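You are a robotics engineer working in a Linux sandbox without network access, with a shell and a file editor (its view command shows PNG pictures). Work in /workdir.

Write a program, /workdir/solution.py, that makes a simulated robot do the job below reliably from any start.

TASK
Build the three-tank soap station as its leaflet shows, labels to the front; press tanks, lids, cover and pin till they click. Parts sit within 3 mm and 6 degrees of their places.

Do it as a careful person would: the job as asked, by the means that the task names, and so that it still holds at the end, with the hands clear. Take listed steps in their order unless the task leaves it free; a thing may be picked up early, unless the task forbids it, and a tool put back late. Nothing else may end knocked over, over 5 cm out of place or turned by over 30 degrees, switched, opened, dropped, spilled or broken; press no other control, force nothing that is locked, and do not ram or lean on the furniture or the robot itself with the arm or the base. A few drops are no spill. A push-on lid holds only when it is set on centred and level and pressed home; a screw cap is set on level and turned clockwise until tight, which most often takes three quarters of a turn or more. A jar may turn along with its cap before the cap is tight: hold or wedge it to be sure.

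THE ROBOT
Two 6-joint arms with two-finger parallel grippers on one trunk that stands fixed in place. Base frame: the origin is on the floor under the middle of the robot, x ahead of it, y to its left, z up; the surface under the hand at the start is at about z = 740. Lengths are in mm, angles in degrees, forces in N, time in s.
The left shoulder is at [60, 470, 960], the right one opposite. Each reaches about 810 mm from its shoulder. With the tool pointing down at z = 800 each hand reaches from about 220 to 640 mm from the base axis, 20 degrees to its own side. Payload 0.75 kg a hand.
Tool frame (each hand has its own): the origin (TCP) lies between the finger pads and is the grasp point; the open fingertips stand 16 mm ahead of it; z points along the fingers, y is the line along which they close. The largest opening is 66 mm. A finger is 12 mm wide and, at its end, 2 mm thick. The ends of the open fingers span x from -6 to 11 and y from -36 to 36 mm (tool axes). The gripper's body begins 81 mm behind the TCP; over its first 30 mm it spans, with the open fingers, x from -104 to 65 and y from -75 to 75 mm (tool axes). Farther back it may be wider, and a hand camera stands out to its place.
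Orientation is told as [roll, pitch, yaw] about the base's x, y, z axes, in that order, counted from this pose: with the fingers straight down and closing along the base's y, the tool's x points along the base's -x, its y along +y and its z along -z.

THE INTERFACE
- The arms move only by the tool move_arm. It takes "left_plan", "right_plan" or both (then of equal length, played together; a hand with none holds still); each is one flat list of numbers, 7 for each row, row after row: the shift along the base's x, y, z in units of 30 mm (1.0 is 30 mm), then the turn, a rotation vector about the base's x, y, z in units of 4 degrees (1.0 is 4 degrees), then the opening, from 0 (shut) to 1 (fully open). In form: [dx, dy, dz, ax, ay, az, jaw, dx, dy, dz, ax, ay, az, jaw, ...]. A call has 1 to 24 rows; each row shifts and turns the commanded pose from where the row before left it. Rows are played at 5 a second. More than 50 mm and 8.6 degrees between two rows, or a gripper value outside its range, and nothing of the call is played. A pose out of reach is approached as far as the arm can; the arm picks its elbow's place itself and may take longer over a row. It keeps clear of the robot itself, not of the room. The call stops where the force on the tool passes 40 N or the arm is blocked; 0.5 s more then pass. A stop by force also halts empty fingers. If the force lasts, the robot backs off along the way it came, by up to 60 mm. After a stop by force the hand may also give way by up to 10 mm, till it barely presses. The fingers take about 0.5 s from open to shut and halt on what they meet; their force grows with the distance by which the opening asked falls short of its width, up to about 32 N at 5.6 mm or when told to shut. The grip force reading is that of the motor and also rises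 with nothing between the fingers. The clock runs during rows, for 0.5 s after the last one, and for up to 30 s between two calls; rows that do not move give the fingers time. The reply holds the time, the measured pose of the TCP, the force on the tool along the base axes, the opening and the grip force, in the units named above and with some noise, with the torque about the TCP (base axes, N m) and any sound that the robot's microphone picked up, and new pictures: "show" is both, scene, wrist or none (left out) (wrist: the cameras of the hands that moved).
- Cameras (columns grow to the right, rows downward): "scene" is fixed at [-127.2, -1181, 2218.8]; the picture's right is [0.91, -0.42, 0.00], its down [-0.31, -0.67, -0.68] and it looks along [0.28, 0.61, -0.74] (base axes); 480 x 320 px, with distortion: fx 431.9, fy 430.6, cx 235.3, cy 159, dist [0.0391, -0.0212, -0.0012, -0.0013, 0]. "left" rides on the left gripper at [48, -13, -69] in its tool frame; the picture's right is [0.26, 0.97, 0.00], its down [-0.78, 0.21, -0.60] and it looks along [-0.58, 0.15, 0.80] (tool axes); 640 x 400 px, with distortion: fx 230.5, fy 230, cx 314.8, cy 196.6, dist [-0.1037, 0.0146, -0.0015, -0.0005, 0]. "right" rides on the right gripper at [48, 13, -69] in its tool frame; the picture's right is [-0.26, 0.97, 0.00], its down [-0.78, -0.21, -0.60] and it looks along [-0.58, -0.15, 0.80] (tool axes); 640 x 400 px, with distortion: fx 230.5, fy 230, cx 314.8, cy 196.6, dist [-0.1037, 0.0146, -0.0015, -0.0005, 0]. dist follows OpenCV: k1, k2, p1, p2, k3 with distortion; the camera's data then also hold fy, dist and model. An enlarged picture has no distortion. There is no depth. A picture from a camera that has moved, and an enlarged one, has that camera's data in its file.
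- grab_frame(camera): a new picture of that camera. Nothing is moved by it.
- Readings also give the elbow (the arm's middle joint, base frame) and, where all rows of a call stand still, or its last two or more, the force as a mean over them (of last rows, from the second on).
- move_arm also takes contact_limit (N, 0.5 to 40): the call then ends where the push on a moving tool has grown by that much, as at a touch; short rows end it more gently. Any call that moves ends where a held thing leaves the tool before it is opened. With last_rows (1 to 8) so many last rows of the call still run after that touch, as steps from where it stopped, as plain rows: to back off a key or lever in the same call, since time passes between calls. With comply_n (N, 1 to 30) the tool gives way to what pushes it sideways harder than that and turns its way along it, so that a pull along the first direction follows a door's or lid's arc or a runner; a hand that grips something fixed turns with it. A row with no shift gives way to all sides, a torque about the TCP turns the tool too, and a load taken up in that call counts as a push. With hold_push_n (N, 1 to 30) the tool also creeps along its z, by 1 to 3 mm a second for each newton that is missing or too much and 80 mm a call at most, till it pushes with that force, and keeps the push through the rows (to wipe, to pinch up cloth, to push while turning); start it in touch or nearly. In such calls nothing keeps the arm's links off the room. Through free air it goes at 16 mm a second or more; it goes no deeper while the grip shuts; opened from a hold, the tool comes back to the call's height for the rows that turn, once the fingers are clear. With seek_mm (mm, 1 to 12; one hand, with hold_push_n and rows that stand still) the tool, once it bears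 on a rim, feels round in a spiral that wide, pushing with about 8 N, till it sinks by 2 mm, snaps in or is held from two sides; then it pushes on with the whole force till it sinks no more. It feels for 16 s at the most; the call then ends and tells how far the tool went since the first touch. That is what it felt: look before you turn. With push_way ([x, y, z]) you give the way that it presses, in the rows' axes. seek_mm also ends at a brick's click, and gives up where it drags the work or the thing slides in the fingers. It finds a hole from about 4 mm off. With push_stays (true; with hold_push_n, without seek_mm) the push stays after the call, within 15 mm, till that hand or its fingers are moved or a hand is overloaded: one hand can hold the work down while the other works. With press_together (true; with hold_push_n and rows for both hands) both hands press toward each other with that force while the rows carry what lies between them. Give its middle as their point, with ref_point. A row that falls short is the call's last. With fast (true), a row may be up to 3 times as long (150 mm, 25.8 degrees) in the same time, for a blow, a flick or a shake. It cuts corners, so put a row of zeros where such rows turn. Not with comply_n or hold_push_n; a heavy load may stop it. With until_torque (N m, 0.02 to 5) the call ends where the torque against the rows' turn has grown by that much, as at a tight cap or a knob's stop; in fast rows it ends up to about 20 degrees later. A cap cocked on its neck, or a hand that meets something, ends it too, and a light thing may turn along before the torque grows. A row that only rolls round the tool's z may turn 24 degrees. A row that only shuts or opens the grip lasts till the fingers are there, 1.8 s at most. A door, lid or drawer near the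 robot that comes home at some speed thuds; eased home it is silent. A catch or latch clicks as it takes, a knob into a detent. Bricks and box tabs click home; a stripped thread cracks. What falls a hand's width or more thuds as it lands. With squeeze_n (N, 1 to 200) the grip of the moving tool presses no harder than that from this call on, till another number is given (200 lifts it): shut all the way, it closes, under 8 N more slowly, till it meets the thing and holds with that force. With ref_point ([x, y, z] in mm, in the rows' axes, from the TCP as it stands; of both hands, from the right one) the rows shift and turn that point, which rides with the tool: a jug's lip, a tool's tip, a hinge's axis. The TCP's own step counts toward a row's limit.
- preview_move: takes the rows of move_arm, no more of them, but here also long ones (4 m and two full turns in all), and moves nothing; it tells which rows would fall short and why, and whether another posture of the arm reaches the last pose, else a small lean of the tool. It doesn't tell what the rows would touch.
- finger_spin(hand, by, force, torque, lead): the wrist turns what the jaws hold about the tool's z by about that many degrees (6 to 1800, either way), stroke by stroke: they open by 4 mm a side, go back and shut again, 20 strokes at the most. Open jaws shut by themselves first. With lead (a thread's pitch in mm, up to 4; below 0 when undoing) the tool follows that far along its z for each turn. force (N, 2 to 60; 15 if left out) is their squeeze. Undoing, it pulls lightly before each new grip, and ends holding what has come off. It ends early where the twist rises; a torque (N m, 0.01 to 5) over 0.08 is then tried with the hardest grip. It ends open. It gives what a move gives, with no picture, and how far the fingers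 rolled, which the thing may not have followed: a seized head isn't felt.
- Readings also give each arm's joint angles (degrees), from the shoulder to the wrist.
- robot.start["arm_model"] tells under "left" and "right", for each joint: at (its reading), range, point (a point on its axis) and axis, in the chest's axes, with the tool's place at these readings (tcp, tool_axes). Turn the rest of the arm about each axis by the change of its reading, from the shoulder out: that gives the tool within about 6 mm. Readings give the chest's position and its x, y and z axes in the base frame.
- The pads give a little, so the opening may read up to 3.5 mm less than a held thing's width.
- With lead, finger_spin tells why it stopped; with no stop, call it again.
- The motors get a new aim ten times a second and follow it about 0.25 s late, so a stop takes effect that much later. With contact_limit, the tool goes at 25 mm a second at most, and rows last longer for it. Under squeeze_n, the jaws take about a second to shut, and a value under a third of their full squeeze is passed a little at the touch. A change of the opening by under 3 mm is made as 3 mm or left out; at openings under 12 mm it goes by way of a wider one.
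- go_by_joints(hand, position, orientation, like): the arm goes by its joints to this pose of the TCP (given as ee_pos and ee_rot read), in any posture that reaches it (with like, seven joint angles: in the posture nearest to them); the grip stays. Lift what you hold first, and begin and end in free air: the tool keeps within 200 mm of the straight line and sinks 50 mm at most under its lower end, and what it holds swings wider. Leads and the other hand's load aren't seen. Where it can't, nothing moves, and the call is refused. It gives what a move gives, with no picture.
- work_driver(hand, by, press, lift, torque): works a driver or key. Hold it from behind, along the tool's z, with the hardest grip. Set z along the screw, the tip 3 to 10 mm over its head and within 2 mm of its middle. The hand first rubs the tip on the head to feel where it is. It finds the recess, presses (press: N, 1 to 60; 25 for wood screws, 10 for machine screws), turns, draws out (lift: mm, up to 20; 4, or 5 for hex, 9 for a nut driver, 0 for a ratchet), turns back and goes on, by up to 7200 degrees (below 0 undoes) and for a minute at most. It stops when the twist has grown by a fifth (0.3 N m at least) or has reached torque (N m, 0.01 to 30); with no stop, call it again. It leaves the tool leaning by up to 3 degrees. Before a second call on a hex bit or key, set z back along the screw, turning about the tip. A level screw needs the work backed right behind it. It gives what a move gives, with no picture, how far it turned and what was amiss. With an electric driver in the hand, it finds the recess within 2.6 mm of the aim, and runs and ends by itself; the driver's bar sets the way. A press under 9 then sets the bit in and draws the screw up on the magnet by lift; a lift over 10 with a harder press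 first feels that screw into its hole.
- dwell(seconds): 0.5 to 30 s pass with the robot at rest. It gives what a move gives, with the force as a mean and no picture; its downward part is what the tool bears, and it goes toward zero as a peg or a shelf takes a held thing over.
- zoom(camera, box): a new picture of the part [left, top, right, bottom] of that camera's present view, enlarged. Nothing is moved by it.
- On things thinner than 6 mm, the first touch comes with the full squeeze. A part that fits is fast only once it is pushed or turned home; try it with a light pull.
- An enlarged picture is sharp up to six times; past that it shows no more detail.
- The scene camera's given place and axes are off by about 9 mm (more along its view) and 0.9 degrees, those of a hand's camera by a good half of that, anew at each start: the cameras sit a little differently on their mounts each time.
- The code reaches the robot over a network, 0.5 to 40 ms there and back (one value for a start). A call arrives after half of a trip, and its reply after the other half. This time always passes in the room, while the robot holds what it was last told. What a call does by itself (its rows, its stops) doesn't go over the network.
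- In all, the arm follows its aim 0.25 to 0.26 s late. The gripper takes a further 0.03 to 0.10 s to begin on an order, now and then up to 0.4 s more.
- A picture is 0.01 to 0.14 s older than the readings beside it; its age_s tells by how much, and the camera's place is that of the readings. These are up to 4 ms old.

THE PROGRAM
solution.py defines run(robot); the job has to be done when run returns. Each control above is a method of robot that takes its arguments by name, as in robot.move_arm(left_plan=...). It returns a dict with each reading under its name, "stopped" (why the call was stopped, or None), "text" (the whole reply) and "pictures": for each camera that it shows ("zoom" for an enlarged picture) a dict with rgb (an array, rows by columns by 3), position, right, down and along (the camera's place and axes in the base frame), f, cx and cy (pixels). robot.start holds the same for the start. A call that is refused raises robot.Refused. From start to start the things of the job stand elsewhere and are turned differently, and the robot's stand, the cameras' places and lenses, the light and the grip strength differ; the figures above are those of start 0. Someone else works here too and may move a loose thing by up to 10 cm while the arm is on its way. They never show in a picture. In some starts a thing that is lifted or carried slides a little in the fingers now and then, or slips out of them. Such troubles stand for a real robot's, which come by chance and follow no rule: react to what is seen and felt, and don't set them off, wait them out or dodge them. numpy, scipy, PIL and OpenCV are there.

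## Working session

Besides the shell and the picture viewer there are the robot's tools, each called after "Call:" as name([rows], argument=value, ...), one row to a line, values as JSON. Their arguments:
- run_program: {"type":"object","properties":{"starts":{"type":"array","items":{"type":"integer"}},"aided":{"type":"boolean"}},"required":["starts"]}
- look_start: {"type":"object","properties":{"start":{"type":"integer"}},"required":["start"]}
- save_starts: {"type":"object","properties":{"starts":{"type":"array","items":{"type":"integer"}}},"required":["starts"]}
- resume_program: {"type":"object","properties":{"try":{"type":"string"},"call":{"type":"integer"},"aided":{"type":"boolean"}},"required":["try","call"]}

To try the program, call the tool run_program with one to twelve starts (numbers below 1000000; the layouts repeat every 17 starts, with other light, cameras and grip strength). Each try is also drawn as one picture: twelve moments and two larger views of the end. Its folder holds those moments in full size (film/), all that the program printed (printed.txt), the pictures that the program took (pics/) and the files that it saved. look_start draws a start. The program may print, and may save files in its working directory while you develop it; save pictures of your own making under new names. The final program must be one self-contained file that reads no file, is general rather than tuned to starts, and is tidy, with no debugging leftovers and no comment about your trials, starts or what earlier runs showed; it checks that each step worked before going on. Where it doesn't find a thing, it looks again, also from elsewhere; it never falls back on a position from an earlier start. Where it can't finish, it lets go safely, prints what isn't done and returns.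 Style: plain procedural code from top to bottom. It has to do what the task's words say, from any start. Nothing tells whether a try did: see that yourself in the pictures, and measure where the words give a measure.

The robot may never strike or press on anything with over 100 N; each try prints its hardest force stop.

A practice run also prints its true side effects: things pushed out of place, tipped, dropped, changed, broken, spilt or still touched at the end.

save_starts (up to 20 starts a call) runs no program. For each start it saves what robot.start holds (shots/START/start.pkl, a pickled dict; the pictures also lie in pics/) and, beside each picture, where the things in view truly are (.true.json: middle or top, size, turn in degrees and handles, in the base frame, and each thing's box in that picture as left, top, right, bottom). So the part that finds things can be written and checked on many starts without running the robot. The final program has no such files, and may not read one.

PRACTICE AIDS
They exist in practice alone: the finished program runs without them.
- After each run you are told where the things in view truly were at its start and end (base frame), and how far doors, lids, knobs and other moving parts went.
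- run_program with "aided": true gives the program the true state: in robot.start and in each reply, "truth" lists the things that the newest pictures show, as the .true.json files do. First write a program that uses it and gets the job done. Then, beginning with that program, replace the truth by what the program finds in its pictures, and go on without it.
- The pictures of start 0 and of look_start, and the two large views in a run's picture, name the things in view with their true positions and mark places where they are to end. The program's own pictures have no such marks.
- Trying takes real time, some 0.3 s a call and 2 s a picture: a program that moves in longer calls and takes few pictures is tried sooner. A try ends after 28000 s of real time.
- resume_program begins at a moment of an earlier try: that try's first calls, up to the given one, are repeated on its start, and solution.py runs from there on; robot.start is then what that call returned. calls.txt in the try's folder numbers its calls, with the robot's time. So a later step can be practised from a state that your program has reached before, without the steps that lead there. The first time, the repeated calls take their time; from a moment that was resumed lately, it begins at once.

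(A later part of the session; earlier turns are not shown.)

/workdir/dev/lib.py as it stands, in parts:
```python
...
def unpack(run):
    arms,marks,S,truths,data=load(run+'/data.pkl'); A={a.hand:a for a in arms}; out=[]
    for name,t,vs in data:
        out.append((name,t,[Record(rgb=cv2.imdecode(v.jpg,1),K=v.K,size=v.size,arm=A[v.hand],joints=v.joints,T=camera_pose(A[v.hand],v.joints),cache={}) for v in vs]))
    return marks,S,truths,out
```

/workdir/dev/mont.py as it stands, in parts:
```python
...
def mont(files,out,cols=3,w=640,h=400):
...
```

```bash
cd /workdir && cat dev/fit_parts.py dev/mont.py dev/truths.py && python3 dev/truths.py | head -150; cat shots/0/pics/*scene.true.json | head -60; ls shots/0 shots/0/pics
```

```text
exec(open('/workdir/dev/lib.py').read())
marks,S,tr,D=unpack('runs/013_start3'); off=marks['stand'][:3,3]-S
def pan(m):
    return [solid([(x,y*s,z) for x,y in((-m.d,m.W),(m.d-m.cx,m.W),(m.d,m.W-m.cy)) for s in(1,-1) for z in(0,m.f)]),box(-m.d,-m.d+m.t,-m.w,m.w,m.f,m.h,.3),box(m.d-m.t,m.d,-m.w,m.w,m.f,m.h,.3),box(-m.d,m.d,-m.w,-m.w+m.t,m.f,m.h,.3),box(-m.d,m.d,m.w-m.t,m.w,m.f,m.h,.3),box(-m.tx,-m.d,-m.tw,m.tw,m.t0,m.th,1)]
def pump(m):
    return [lathe(0,0,(m.rn,0),(m.rn,m.zn)),lathe(0,0,(m.rc,m.zn),(m.rb,m.zc),(m.rb,m.zf)),lathe(0,0,(m.rf,m.zf),(m.rf,m.zg)),lathe(0,0,(m.rs,m.zg),(m.rs,m.zs),(m.rt,m.zt)),lathe(0,0,(m.rs+.1,m.o0),(m.rs+.1,m.o1))]
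def plate(m):
    return [box(m.x0,m.x1,-m.w,m.w,0,m.zb,1.2),box(m.b0,m.b1,-m.w,m.w,m.zb,m.zt,1.2),solid([(x,y*s,z) for y,z,c in((m.tw,m.zb,0),(m.tw,m.tz+m.cz,0),(m.tw-m.cy,m.tz,m.cx)) for s in(1,-1) for x in(m.t0+c,m.t1-c)])]
def pin(m):
    return [lathe(0,0,(m.rt,0),(m.rs,m.zc),(m.rs,m.z1)),lathe(0,0,(m.rc,m.z1),(m.rc,m.z2)),box(-m.t,m.t,-m.w,m.w,m.z2,m.zt,1.2)]
def lid(m):
    return [box(-m.d,m.d,-m.w,m.w,m.zc,m.zt,1.2),box(-m.pd,m.pd,-m.pw,m.pw,0,m.zc,.8)]
def tank(m):
    return [box(-m.d,m.d,-m.w,m.w,0,m.f),box(-m.d,-m.d+m.t,-m.w,m.w,m.f,m.h),box(m.d-m.t,m.d,-m.w,m.w,m.f,m.h),box(-m.d,m.d,-m.w,-m.w+m.t,m.f,m.h),box(-m.d,m.d,m.w-m.t,m.w,m.f,m.h),
      outline(circle(0,0,0,m.r),-EZ),outline([(-m.d,y,z) for y,z in((-m.lw,m.l0),(m.lw,m.l0),(m.lw,m.l1),(-m.lw,m.l1))],-EX)]
def cover(m):
    return [box(-m.d,m.d,-m.w,m.w,m.z0,m.z1,1.5),lathe(0,0,(m.rk,m.z1),(m.rk,m.zk)),outline(circle(0,0,m.zk,m.rh))]+[lathe(0,y,(m.rp-1.2,0),(m.rp,2),(m.rp,m.z0)) for y in(-m.py,m.py)]
def obs(ids,T,shape,sig=(1.5,1.5,1,.3,.3,.3),first=(3,3,.7,1,1,3)):
    vs=[D[i][2][-1] for i in ids]
    T=max((locate(shape,T,covariance(*first),[D[ids[0]][2][0]]+vs,tries=4) for _ in [0]),key=lambda f:f.merit); print('lock',T.score,T.T[:3,3]-off); T=T.T
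    return [dict(T=T,views=[v],prior=information(*sig),others=[(BOARD,marks['board'])]) for v in vs]
def P(c,yaw,z=750,R=np.eye(3)): return pose([c[0]+off[0],c[1]+off[1],z],turn(EZ,yaw+90)@R)
jobs=dict(
 pan=(pan,dict(d=36,W=92.6,cx=4,cy=4,w=89.5,f=4,t=2.6,h=12,tx=61.5,tw=14.5,t0=0.01,th=16),[((4,5,6,7,8),P((621.5,290),-90))]),
 pump=(pump,dict(rn=3,zn=7,rc=8.5,zc=9,rb=10,zf=31,rf=15,zg=35,rs=8,zs=49,rt=6,zt=52,o0=41,o1=44),[((9,11,12,13),P((436,357),0)),((24,26,27),pose([457+off[0],220+off[1],761.5],turn(EZ,-34+180)@turn(EY,-77))@pose((0,0,-26)))]),
 plate=(plate,dict(x0=-10,x1=-2,w=22,zb=28,b0=-10.01,b1=10,zt=36,t0=4.5,t1=9.5,tw=15,tz=14,cz=3,cy=3,cx=.5),[((14,15,16,17,18),P((542,159),-79)),((19,20,21,22,23),P((483,360),-90,754))]),
 pin=(pin,dict(rt=2.3,rs=3.8,zc=2,z1=13,rc=7,z2=16,t=3.5,w=13,zt=36),[((29,30,31,32,33),None)]),
 lid=(lid,dict(d=23,w=26,zc=8,zt=17,pd=20.5,pw=23.5),[((43,44,45,46,47),P((534,-271),-40))]),
 tank=(tank,dict(d=23,w=26,f=4,t=2,h=98,r=8,lw=21,l0=42,l1=70),[((38,39,40,41,42),P((640,-370),-90)),((48,49,50,51),None)]),
 cover=(cover,dict(d=25,w=108,z0=14,z1=24,rk=9,zk=36,rh=4.3,rp=4,py=101),[((52,53,54,55,56),P((415,-280),-90,754))]))
ims=[]
for n in sys.argv[1:]:
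    fn,Q,sets=jobs[n]; sh=make_shape(fn(Record(**Q)),1.5); O=[]
    for ids,T in sets:
        if T is None or (n=='pump' and ids[0]==24):
            t=D[ids[0]][1]; best=None
            for yaw in range(4):
              for tl in (t['tilt'],-t['tilt']):
                G=pose(np.array(t['centre'])+off,turn(EZ,t['yaw']+90*yaw)@turn(EY,tl))@pose(-sh.centre); f=locate(sh,G,covariance(2,2,2,3,3,3),[D[i][2][-1] for i in ids],samples=300,tries=1)
                if best is None or f.score>best.score: best=f
            T=best.T
        O+=obs(ids,T,sh)
    print(n); Q,sh=fit_model(fn,Q,[k for k in Q if k not in('b0',)],O,spacing=1.5,reaches=(14,10,8,5,4,3))
    ims+=[draw(o['views'][0],[(sh,o['T'])],gamma=.6) for o in O[1::2]]
mont(ims,'dev/m.png',4,480,300)
import sys,cv2,numpy as np
def mont(files,out,cols=3,w=640,h=400):
    ims=[]
    for f in files:
        im=cv2.imread(f) if isinstance(f,str) else f
        s=min(w/im.shape[1],h/im.shape[0]); 
        if abs(s-1)>.01: im=cv2.resize(im,None,fx=s,fy=s,interpolation=cv2.INTER_AREA)
        c=np.zeros((h,w,3),np.uint8); c[:im.shape[0],:im.shape[1]]=im[:h,:w]
        if isinstance(f,str): cv2.putText(c,f.split('/')[-1][:-4],(3,14),0,.5,(255,255,0),1)
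        ims.append(c)
    while len(ims)%cols: ims.append(np.zeros((h,w,3),np.uint8))
    cv2.imwrite(out,np.vstack([np.hstack(ims[i:i+cols]) for i in range(0,len(ims),cols)]))
if __name__=='__main__':
    cols,w=int(sys.argv[1]),int(sys.argv[2])
    mont(sys.argv[3:],'/workdir/dev/m.png',cols,w,int(w*.625))
import json,glob
for s in range(17):
    th={}
    for c in ['scene','left','right']:
        for t in json.load(open(f'shots/{s}/pics/000_{c}.true.json'))['things']:
            th[(t['name'],tuple(t['centre']))]=t
    print('--- start',s, len(th))
    for k in sorted(th):
        t=th[k]; print('  %-18s %-24s yaw %5.0f tilt %3d %s'%(t['name'],t['centre'],t['yaw'],t['tilt'],t['foot_top_z']), {a:b for a,b in t.items() if a not in('name','centre','yaw','tilt','foot_top_z','box','size')} or '')
--- start 0 16
  blue push plate    [418.0, 220.0, 768.0]    yaw   157 tilt   0 [750.0, 786.0] 
  drip pan           [532.0, 196.0, 758.0]    yaw   -83 tilt   0 [750.0, 766.0] 
  gel lid            [340.0, -178.0, 758.0]   yaw    74 tilt   0 [750.0, 767.0] 
  gel tank           [540.0, -330.0, 799.0]   yaw   -90 tilt   0 [750.0, 848.0] 
  green push plate   [383.0, 103.0, 771.0]    yaw    71 tilt   7 [750.0, 791.0] 
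  lock pin           [399.0, -226.0, 756.0]   yaw    41 tilt 100 [746.0, 766.0] 
  lotion lid         [408.0, -415.0, 758.0]   yaw    35 tilt   0 [750.0, 767.0] 
  lotion tank        [540.0, -240.0, 799.0]   yaw   -90 tilt   0 [750.0, 848.0] 
  orange push plate  [383.0, 310.0, 772.0]    yaw   -90 tilt   1 [754.0, 790.0] 
  pump unit          [295.0, 305.0, 778.0]    yaw   -90 tilt   0 [752.0, 804.0] 
  pump unit          [329.0, 155.0, 776.0]    yaw   -94 tilt   0 [750.0, 802.0] 
  pump unit          [343.0, 286.0, 776.0]    yaw   -89 tilt   0 [750.0, 802.0] 
  soap lid           [425.0, -330.0, 758.0]   yaw   -90 tilt   0 [750.0, 767.0] 
  soap tank          [530.0, -469.0, 774.0]   yaw   152 tilt  80 [740.0, 807.0] 
  tank stand         [445.0, -50.0, 850.0]    yaw   -90 tilt   0 [750.0, 950.0] 
  top cover          [315.0, -330.0, 772.0]   yaw   -90 tilt   0 [754.0, 790.0] 
--- start 1 16
  blue push plate    [461.0, 203.0, 768.0]    yaw    77 tilt   0 [750.0, 786.0] 
  drip pan           [559.0, 240.0, 758.0]    yaw   -90 tilt   0 [750.0, 766.0] 
  gel lid            [519.0, -224.0, 758.0]   yaw    39 tilt   0 [750.0, 767.0] 
  gel tank           [590.0, -330.0, 799.0]   yaw   -90 tilt   0 [750.0, 848.0] 
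  green push plate   [416.0, 68.0, 768.0]     yaw   -16 tilt   0 [750.0, 786.0] 
  lock pin           [296.0, -366.0, 748.0]   yaw    30 tilt  81 [734.0, 762.0] 
  lotion lid         [475.0, -420.0, 758.0]   yaw   -90 tilt   0 [750.0, 767.0] 
  lotion tank        [590.0, -240.0, 799.0]   yaw   -90 tilt   0 [750.0, 848.0] 
  orange push plate  [469.0, 291.0, 768.0]    yaw   148 tilt   0 [750.0, 786.0] 
  pump unit          [345.0, 230.0, 778.0]    yaw   -90 tilt   0 [752.0, 804.0] 
  pump unit          [380.0, 143.0, 776.0]    yaw    62 tilt   0 [750.0, 802.0] 
  pump unit          [401.0, 326.0, 776.0]    yaw   -14 tilt   0 [750.0, 802.0] 
  soap lid           [475.0, -330.0, 758.0]   yaw   -90 tilt   0 [750.0, 767.0] 
  soap tank          [590.0, -420.0, 799.0]   yaw   -90 tilt   0 [750.0, 848.0] 
  tank stand         [495.0, -50.0, 850.0]    yaw   -90 tilt   0 [750.0, 950.0] 
  top cover          [365.0, -330.0, 772.0]   yaw   -90 tilt   0 [754.0, 790.0] 
--- start 2 16
  blue push plate    [348.0, 366.0, 768.0]    yaw  -176 tilt   0 [750.0, 786.0] 
  drip pan           [559.0, 240.0, 758.0]    yaw   -90 tilt   0 [750.0, 766.0] 
  gel lid            [324.0, -114.0, 758.0]   yaw    53 tilt   0 [750.0, 767.0] 
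  gel tank           [590.0, -330.0, 799.0]   yaw   -90 tilt   0 [750.0, 848.0] 
  green push plate   [433.0, 150.0, 772.0]    yaw   -90 tilt   1 [754.0, 790.0] 
  lock pin           [295.0, -302.0, 748.0]   yaw    33 tilt  81 [734.0, 762.0] 
  lotion lid         [527.0, -432.0, 758.0]   yaw  -161 tilt   0 [750.0, 767.0] 
  lotion tank        [590.0, -240.0, 799.0]   yaw   -90 tilt   0 [750.0, 848.0] 
  orange push plate  [433.0, 310.0, 772.0]    yaw   -90 tilt   1 [754.0, 790.0] 
  pump unit          [345.0, 305.0, 778.0]    yaw   -90 tilt   0 [752.0, 804.0] 
  pump unit          [395.0, 235.0, 776.0]    yaw    69 tilt   0 [750.0, 802.0] 
  pump unit          [477.0, 225.0, 776.0]    yaw    94 tilt   0 [750.0, 802.0] 
  soap lid           [475.0, -330.0, 758.0]   yaw   -90 tilt   0 [750.0, 767.0] 
  soap tank          [605.0, -440.0, 773.0]   yaw  -178 tilt  90 [750.0, 796.0] 
  tank stand         [495.0, -50.0, 850.0]    yaw   -90 tilt   0 [750.0, 950.0] 
  top cover          [365.0, -330.0, 772.0]   yaw   -90 tilt   0 [754.0, 790.0] 
--- start 3 16
  blue push plate    [370.0, 403.0, 768.0]    yaw  -148 tilt   0 [750.0, 786.0] 
  drip pan           [609.0, 290.0, 758.0]    yaw   -90 tilt   0 [750.0, 766.0] 
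  gel lid            [490.0, -165.0, 758.0]   yaw    34 tilt   0 [750.0, 767.0] 
  gel tank           [640.0, -280.0, 799.0]   yaw   -90 tilt   0 [750.0, 848.0] 
  green push plate   [542.0, 159.0, 768.0]    yaw   -79 tilt   0 [750.0, 786.0] 
  lock pin           [440.0, 115.0, 756.0]    yaw    52 tilt 100 [746.0, 766.0] 
  lotion lid         [519.0, -386.0, 758.0]   yaw   151 tilt   0 [750.0, 767.0] 
  lotion tank        [628.0, -168.0, 773.0]   yaw    76 tilt  90 [750.0, 796.0] 
  orange push plate  [483.0, 360.0, 772.0]    yaw   -90 tilt   1 [754.0, 790.0] 
  pump unit          [436.0, 357.0, 776.0]    yaw   126 tilt   0 [750.0, 802.0] 
  pump unit          [449.0, 295.0, 776.0]    yaw   178 tilt   0 [750.0, 802.0] 
  pump unit          [457.0, 220.0, 763.0]    yaw  -124 tilt  77 [737.0, 789.0] 
  soap lid           [534.0, -271.0, 758.0]   yaw   -40 tilt   0 [750.0, 767.0] 
  soap tank          [640.0, -370.0, 799.0]   yaw   -90 tilt   0 [750.0, 848.0] 
  tank stand         [545.0, 0.0, 850.0]      yaw   -90 tilt   0 [750.0, 950.0] 
  top cover          [415.0, -280.0, 772.0]   yaw   -90 tilt   0 [754.0, 790.0] 
--- start 4 16
  blue push plate    [401.0, 289.0, 750.0]    yaw    75 tilt  90 [740.0, 759.0] 
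  drip pan           [559.0, 140.0, 758.0]    yaw   -90 tilt   0 [750.0, 766.0] 
  gel lid            [299.0, -148.0, 755.0]   yaw   100 tilt  19 [738.0, 772.0] 
  gel tank           [590.0, -430.0, 799.0]   yaw   -90 tilt   0 [750.0, 848.0] 
  green push plate   [472.0, 35.0, 760.0]     yaw   126 tilt  90 [750.0, 769.0] 
  lock pin           [375.0, -210.0, 756.0]   yaw    45 tilt 100 [746.0, 766.0] 
  lotion lid         [468.0, -500.0, 758.0]   yaw    12 tilt   0 [750.0, 767.0] 
  lotion tank        [575.0, -315.0, 773.0]   yaw   -58 tilt  90 [750.0, 796.0] 
  orange push plate  [474.0, 168.0, 768.0]    yaw    82 tilt   0 [750.0, 786.0] 
  pump unit          [345.0, 130.0, 778.0]    yaw   -90 tilt   0 [752.0, 804.0] 
  pump unit          [345.0, 205.0, 778.0]    yaw   -90 tilt   0 [752.0, 804.0] 
  pump unit          [407.0, 138.0, 776.0]    yaw   -59 tilt   0 [750.0, 802.0] 
  soap lid           [475.0, -430.0, 758.0]   yaw   -90 tilt   0 [750.0, 767.0] 
  soap tank          [590.0, -520.0, 799.0]   yaw   -90 tilt   0 [750.0, 848.0] 
  tank stand         [495.0, -150.0, 850.0]   yaw   -90 tilt   0 [750.0, 950.0] 
  top cover          [370.0, -456.0, 772.0]   yaw   -78 tilt   0 [754.0, 790.0] 
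--- start 5 16
  blue push plate    [392.0, 153.0, 768.0]    yaw   121 tilt   0 [750.0, 786.0] 
  drip pan           [559.0, 240.0, 758.0]    yaw   -90 tilt   0 [750.0, 766.0] 
  gel lid            [369.0, -36.0, 758.0]    yaw   -93 tilt   0 [750.0, 767.0] 
  gel tank           [590.0, -330.0, 799.0]   yaw   -90 tilt   0 [750.0, 848.0] 
  green push plate   [469.0, 154.0, 768.0]    yaw   -69 tilt   0 [750.0, 786.0] 
  lock pin           [372.0, 65.0, 756.0]     yaw   -59 tilt 100 [746.0, 766.0] 
  lotion lid         [531.0, -421.0, 758.0]   yaw    89 tilt   0 [750.0, 767.0] 
  lotion tank        [613.0, -243.0, 773.0]   yaw   -36 tilt  90 [750.0, 796.0] 
  orange push plate  [472.0, 265.0, 768.0]    yaw   -87 tilt   0 [750.0, 786.0] 
  pump unit          [345.0, 230.0, 778.0]    yaw   -90 tilt   0 [752.0, 804.0] 
  pump unit          [396.0, 251.0, 776.0]    yaw   -96 tilt   0 [750.0, 802.0] 
  pump unit          [403.0, 334.0, 776.0]    yaw    24 tilt   0 [750.0, 802.0] 
  soap lid           [504.0, -328.0, 758.0]   yaw   161 tilt   0 [750.0, 767.0] 
  soap tank          [605.0, -464.0, 773.0]   yaw    34 tilt  90 [750.0, 796.0] 
  tank stand         [495.0, -50.0, 850.0]    yaw   -90 tilt   0 [750.0, 950.0] 
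  top cover          [365.0, -330.0, 772.0]   yaw   -90 tilt   0 [754.0, 790.0] 
--- start 6 16
  blue push plate    [486.0, 372.0, 750.0]    yaw   -22 tilt  90 [740.0, 759.0] 
  drip pan           [473.0, 187.0, 758.0]    yaw    89 tilt   0 [750.0, 766.0] 
  gel lid            [305.0, -107.0, 758.0]   yaw   -65 tilt   0 [750.0, 767.0] 
  gel tank           [540.0, -380.0, 799.0]   yaw   -90 tilt   0 [750.0, 848.0] 
  green push plate   [408.0, 54.0, 768.0]     yaw  -104 tilt   0 [750.0, 786.0] 
  lock pin           [425.0, -306.0, 756.0]   yaw   -50 tilt 100 [746.0, 766.0] 
  lotion lid         [445.0, -487.0, 758.0]   yaw    34 tilt   0 [750.0, 767.0] 
  lotion tank        [540.0, -290.0, 799.0]   yaw   -90 tilt   0 [750.0, 848.0] 
  orange push plate  [383.0, 260.0, 772.0]    yaw   -90 tilt   1 [754.0, 790.0] 
  pump unit          [295.0, 180.0, 778.0]    yaw   -90 tilt   0 [752.0, 804.0] 
  pump unit          [295.0, 255.0, 778.0]    yaw   -90 tilt   0 [752.0, 804.0] 
  pump unit          [354.0, 126.0, 776.0]    yaw  -156 tilt   0 [750.0, 802.0] 
  soap lid           [441.0, -398.0, 758.0]   yaw  -118 tilt   0 [750.0, 767.0] 
  soap tank          [546.0, -520.0, 773.0]   yaw    67 tilt  90 [750.0, 796.0] 
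  tank stand         [445.0, -100.0, 850.0]   yaw   -90 tilt   0 [750.0, 950.0] 
  top cover          [315.0, -380.0, 772.0]   yaw   -90 tilt   0 [754.0, 790.0] 
--- start 7 16
  blue push plate    [627.0, 215.0, 768.0]    yaw   -64 tilt   0 [750.0, 786.0] 
  drip pan           [516.0, 358.0, 758.0]    yaw   -83 tilt   0 [750.0, 766.0] 
  gel lid            [385.0, -102.0, 758.0]   yaw   168 tilt   0 [750.0, 767.0] 
  gel tank           [590.0, -330.0, 799.0]   yaw   -90 tilt   0 [750.0, 848.0] 
  green push plate   [461.0, 121.0, 769.0]    yaw    24 tilt   3 [750.0, 787.0] 
  lock pin           [413.0, -219.0, 756.0]   yaw    89 tilt 100 [746.0, 766.0] 
  lotion lid         [449.0, -332.0, 758.0]   yaw   -70 tilt   0 [750.0, 767.0] 
  lotion tank        [577.0, -246.0, 773.0]   yaw    20 tilt  90 [750.0, 796.0] 
  orange push plate  [433.0, 310.0, 772.0]    yaw   -90 tilt   1 [754.0, 790.0] 
  pump unit          [384.0, 244.0, 776.0]    yaw  -117 tilt   0 [750.0, 802.0] 
  pump unit          [384.0, 296.0, 776.0]    yaw   -19 tilt   0 [750.0, 802.0] 
  pump unit          [512.0, 185.0, 776.0]    yaw    21 tilt   0 [750.0, 802.0] 
  soap lid           [524.0, -344.0, 758.0]   yaw   173 tilt   0 [750.0, 767.0] 
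  soap tank          [590.0, -420.0, 799.0]   yaw   -90 tilt   0 [750.0, 848.0] 
  tank stand         [495.0, -50.0, 850.0]    yaw   -90 tilt   0 [750.0, 950.0] 
  top cover          [365.0, -330.0, 772.0]   yaw   -90 tilt   0 [754.0, 790.0] 
--- start 8 16
  blue push plate    [445.0, 424.0, 758.0]    yaw  -174 tilt   0 [740.0, 776.0] 
  drip pan           [509.0, 290.0, 758.0]    yaw   -90 tilt   0 [750.0, 766.0] 
  gel lid            [288.0, -64.0, 758.0]    yaw    49 tilt   0 [750.0, 767.0] 
  gel tank           [540.0, -280.0, 799.0]   yaw   -90 tilt   0 [750.0, 848.0] 
  green push plate   [423.0, 184.0, 760.0]    yaw   124 tilt  90 [750.0, 769.0] 
  lock pin           [446.0, -162.0, 756.0]   yaw   -28 tilt 100 [746.0, 766.0] 
  lotion lid         [413.0, -388.0, 758.0]   yaw   -64 tilt   0 [750.0, 767.0] 
  lotion tank        [540.0, -190.0, 799.0]   yaw   -90 tilt   0 [750.0, 848.0] 
  orange push plate  [415.0, 368.0, 768.0]    yaw   129 tilt   0 [750.0, 786.0] 
  pump unit          [295.0, 280.0, 778.0]    yaw   -90 tilt   0 [752.0, 804.0] 
  pump unit          [295.0, 355.0, 778.0]    yaw   -90 tilt   0 [752.0, 804.0] 
  pump unit          [419.0, 279.0, 776.0]    yaw    82 tilt   0 [750.0, 802.0] 
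  soap lid           [425.0, -280.0, 758.0]   yaw   -90 tilt   0 [750.0, 767.0] 
{"time_s": 0.0, "things": [{"name": "drip pan", "centre": [532.0, 196.0, 758.0], "size": [185.0, 97.0, 16.0], "yaw": -83.0, "tilt": 0, "foot_top_z": [750.0, 766.0], "box": [239, 118, 263, 146]}, {"name": "pump unit", "centre": [295.0, 305.0, 778.0], "size": [30.0, 30.0, 52.0], "yaw": -90.0, "tilt": 0, "foot_top_z": [752.0, 804.0], "box": [189, 126, 194, 131]}, {"name": "green push plate", "centre": [383.0, 103.0, 771.0], "size": [44.0, 20.0, 36.0], "yaw": 71.0, "tilt": 7, "foot_top_z": [750.0, 791.0], "box": [223, 147, 228, 158]}, {"name": "pump unit", "centre": [343.0, 286.0, 776.0], "size": [30.0, 30.0, 52.0], "yaw": -89.0, "tilt": 0, "foot_top_z": [750.0, 802.0], "box": [199, 125, 205, 134]}, {"name": "orange push plate", "centre": [383.0, 310.0, 772.0], "size": [44.0, 20.0, 36.0], "yaw": -90.0, "tilt": 1, "foot_top_z": [754.0, 790.0], "box": [204, 119, 211, 130]}, {"name": "pump unit", "centre": [329.0, 155.0, 776.0], "size": [30.0, 30.0, 52.0], "yaw": -94.0, "tilt": 0, "foot_top_z": [750.0, 802.0]}, {"name": "blue push plate", "centre": [418.0, 220.0, 768.0], "size": [44.0, 20.0, 36.0], "yaw": 157.0, "tilt": 0, "foot_top_z": [750.0, 786.0]}, {"name": "soap tank", "centre": [530.0, -469.0, 774.0], "size": [52.0, 46.0, 98.0], "yaw": 152.0, "tilt": 80, "foot_top_z": [740.0, 807.0], "box": [310, 219, 327, 248]}, {"name": "soap lid", "centre": [425.0, -330.0, 758.0], "size": [52.0, 46.0, 17.0], "yaw": -90.0, "tilt": 0, "foot_top_z": [750.0, 767.0], "box": [270, 212, 285, 226]}, {"name": "lotion tank", "centre": [540.0, -240.0, 799.0], "size": [52.0, 46.0, 98.0], "yaw": -90.0, "tilt": 0, "foot_top_z": [750.0, 848.0], "box": [284, 174, 301, 201]}, {"name": "lotion lid", "centre": [408.0, -415.0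, 758.0], "size": [52.0, 46.0, 17.0], "yaw": 35.0, "tilt": 0, "foot_top_z": [750.0, 767.0], "box": [276, 229, 292, 244]}, {"name": "gel tank", "centre": [540.0, -330.0, 799.0], "size": [52.0, 46.0, 98.0], "yaw": -90.0, "tilt": 0, "foot_top_z": [750.0, 848.0], "box": [293, 190, 312, 217]}, {"name": "gel lid", "centre": [340.0, -178.0, 758.0], "size": [52.0, 46.0, 17.0], "yaw": 74.0, "tilt": 0, "foot_top_z": [750.0, 767.0], "box": [237, 193, 249, 205]}, {"name": "top cover", "centre": [315.0, -330.0, 772.0], "size": [216.0, 50.0, 36.0], "yaw": -90.0, "tilt": 0, "foot_top_z": [754.0, 790.0], "box": [237, 205, 271, 251]}, {"name": "lock pin", "centre": [399.0, -226.0, 756.0], "size": [26.0, 14.0, 36.0], "yaw": 41.0, "tilt": 100, "foot_top_z": [746.0, 766.0], "box": [257, 201, 265, 208]}, {"name": "tank stand", "centre": [445.0, -50.0, 850.0], "size": [216.0, 80.0, 200.0], "yaw": -90.0, "tilt": 0, "foot_top_z": [750.0, 950.0], "box": [234, 128, 270, 192]}]}shots/0:
pics
start.pkl

shots/0/pics:
000_left.json
000_left.png
000_left.true.json
000_right.json
000_right.png
000_right.true.json
000_scene.json
000_scene.png
000_scene.true.json
```

View /workdir/start0/pics/000_scene.png

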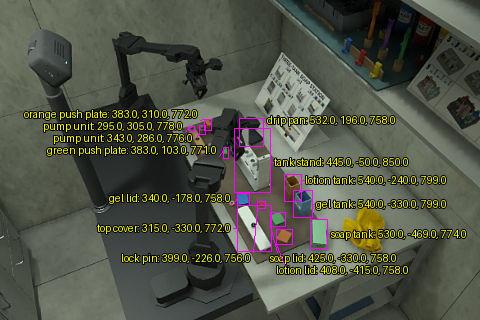

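View /workdir/dev/m.png

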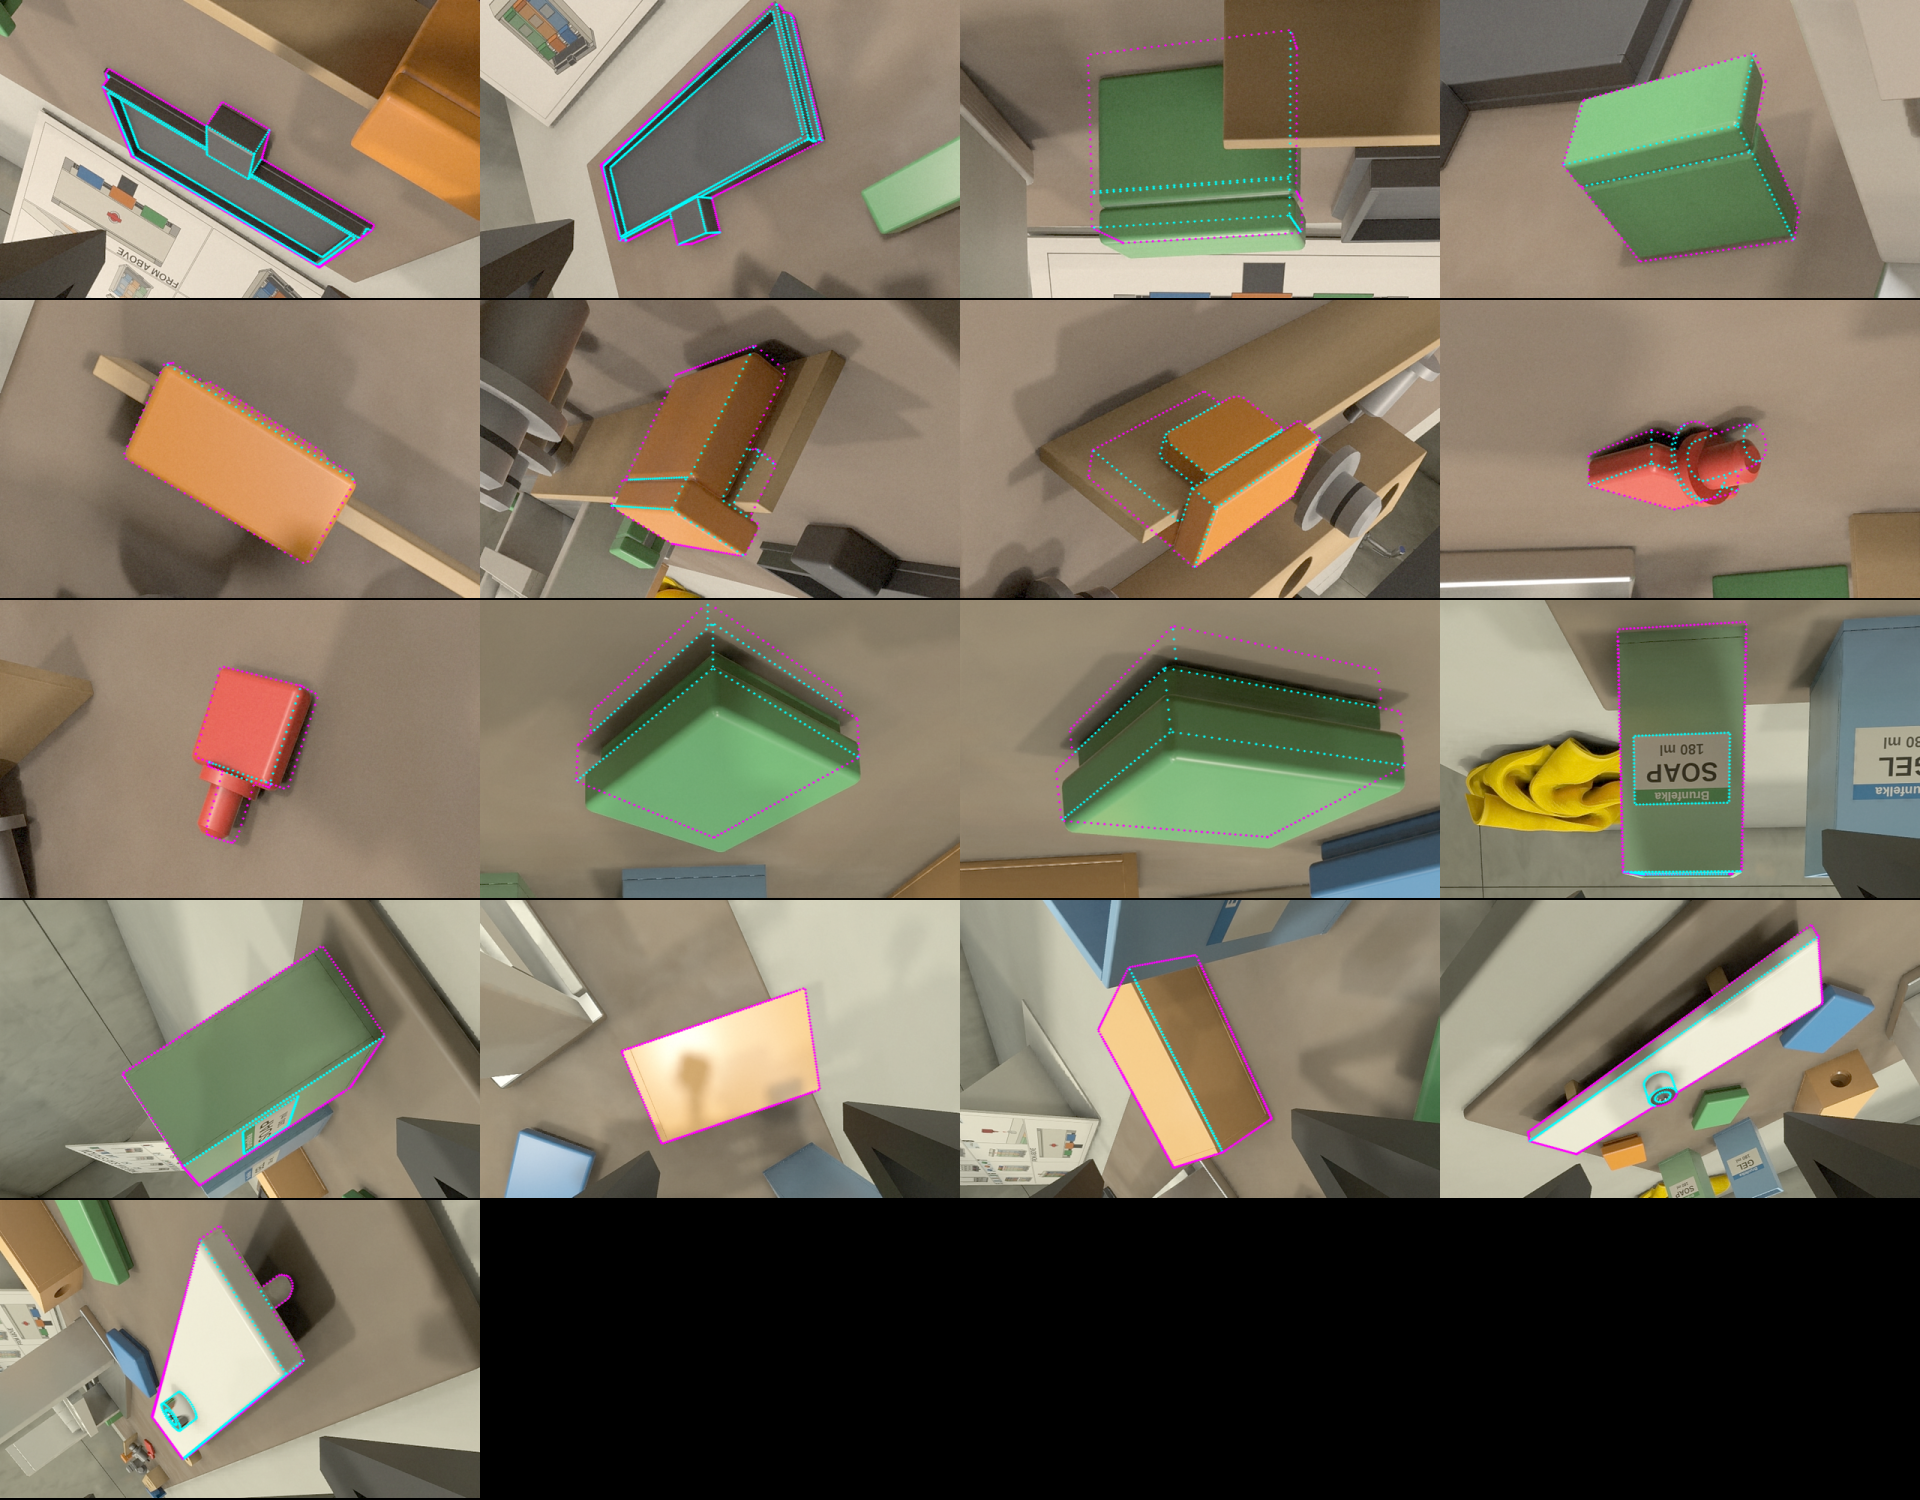

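```bash
cd /workdir && cat > dev/v1.py <<'E'
exec(open('/workdir/dev/lib.py').read())
marks,S,tr,D=unpack('runs/013_start3')
print(len(D),[ (i,d[0],len(d[2])) for i,d in enumerate(D) if d[0]=='survey'])
mont([D[i][2][0].rgb[:,:,::-1] for i in (0,1,2,3,34,35,36,37,4)],'dev/m.png',3,640,400)
ims=[]
for s in range(17):
    ims+=[cv2.imread(f'shots/{s}/pics/000_left.png'),cv2.imread(f'shots/{s}/pics/000_right.png')]
mont(ims[:24],'dev/m1.png',4,480,300)
E
python3 dev/v1.py
```

```text
57 [(0, 'survey', 2), (1, 'survey', 2), (2, 'survey', 2), (3, 'survey', 2), (34, 'survey', 2), (35, 'survey', 2), (36, 'survey', 2), (37, 'survey', 2)]
```

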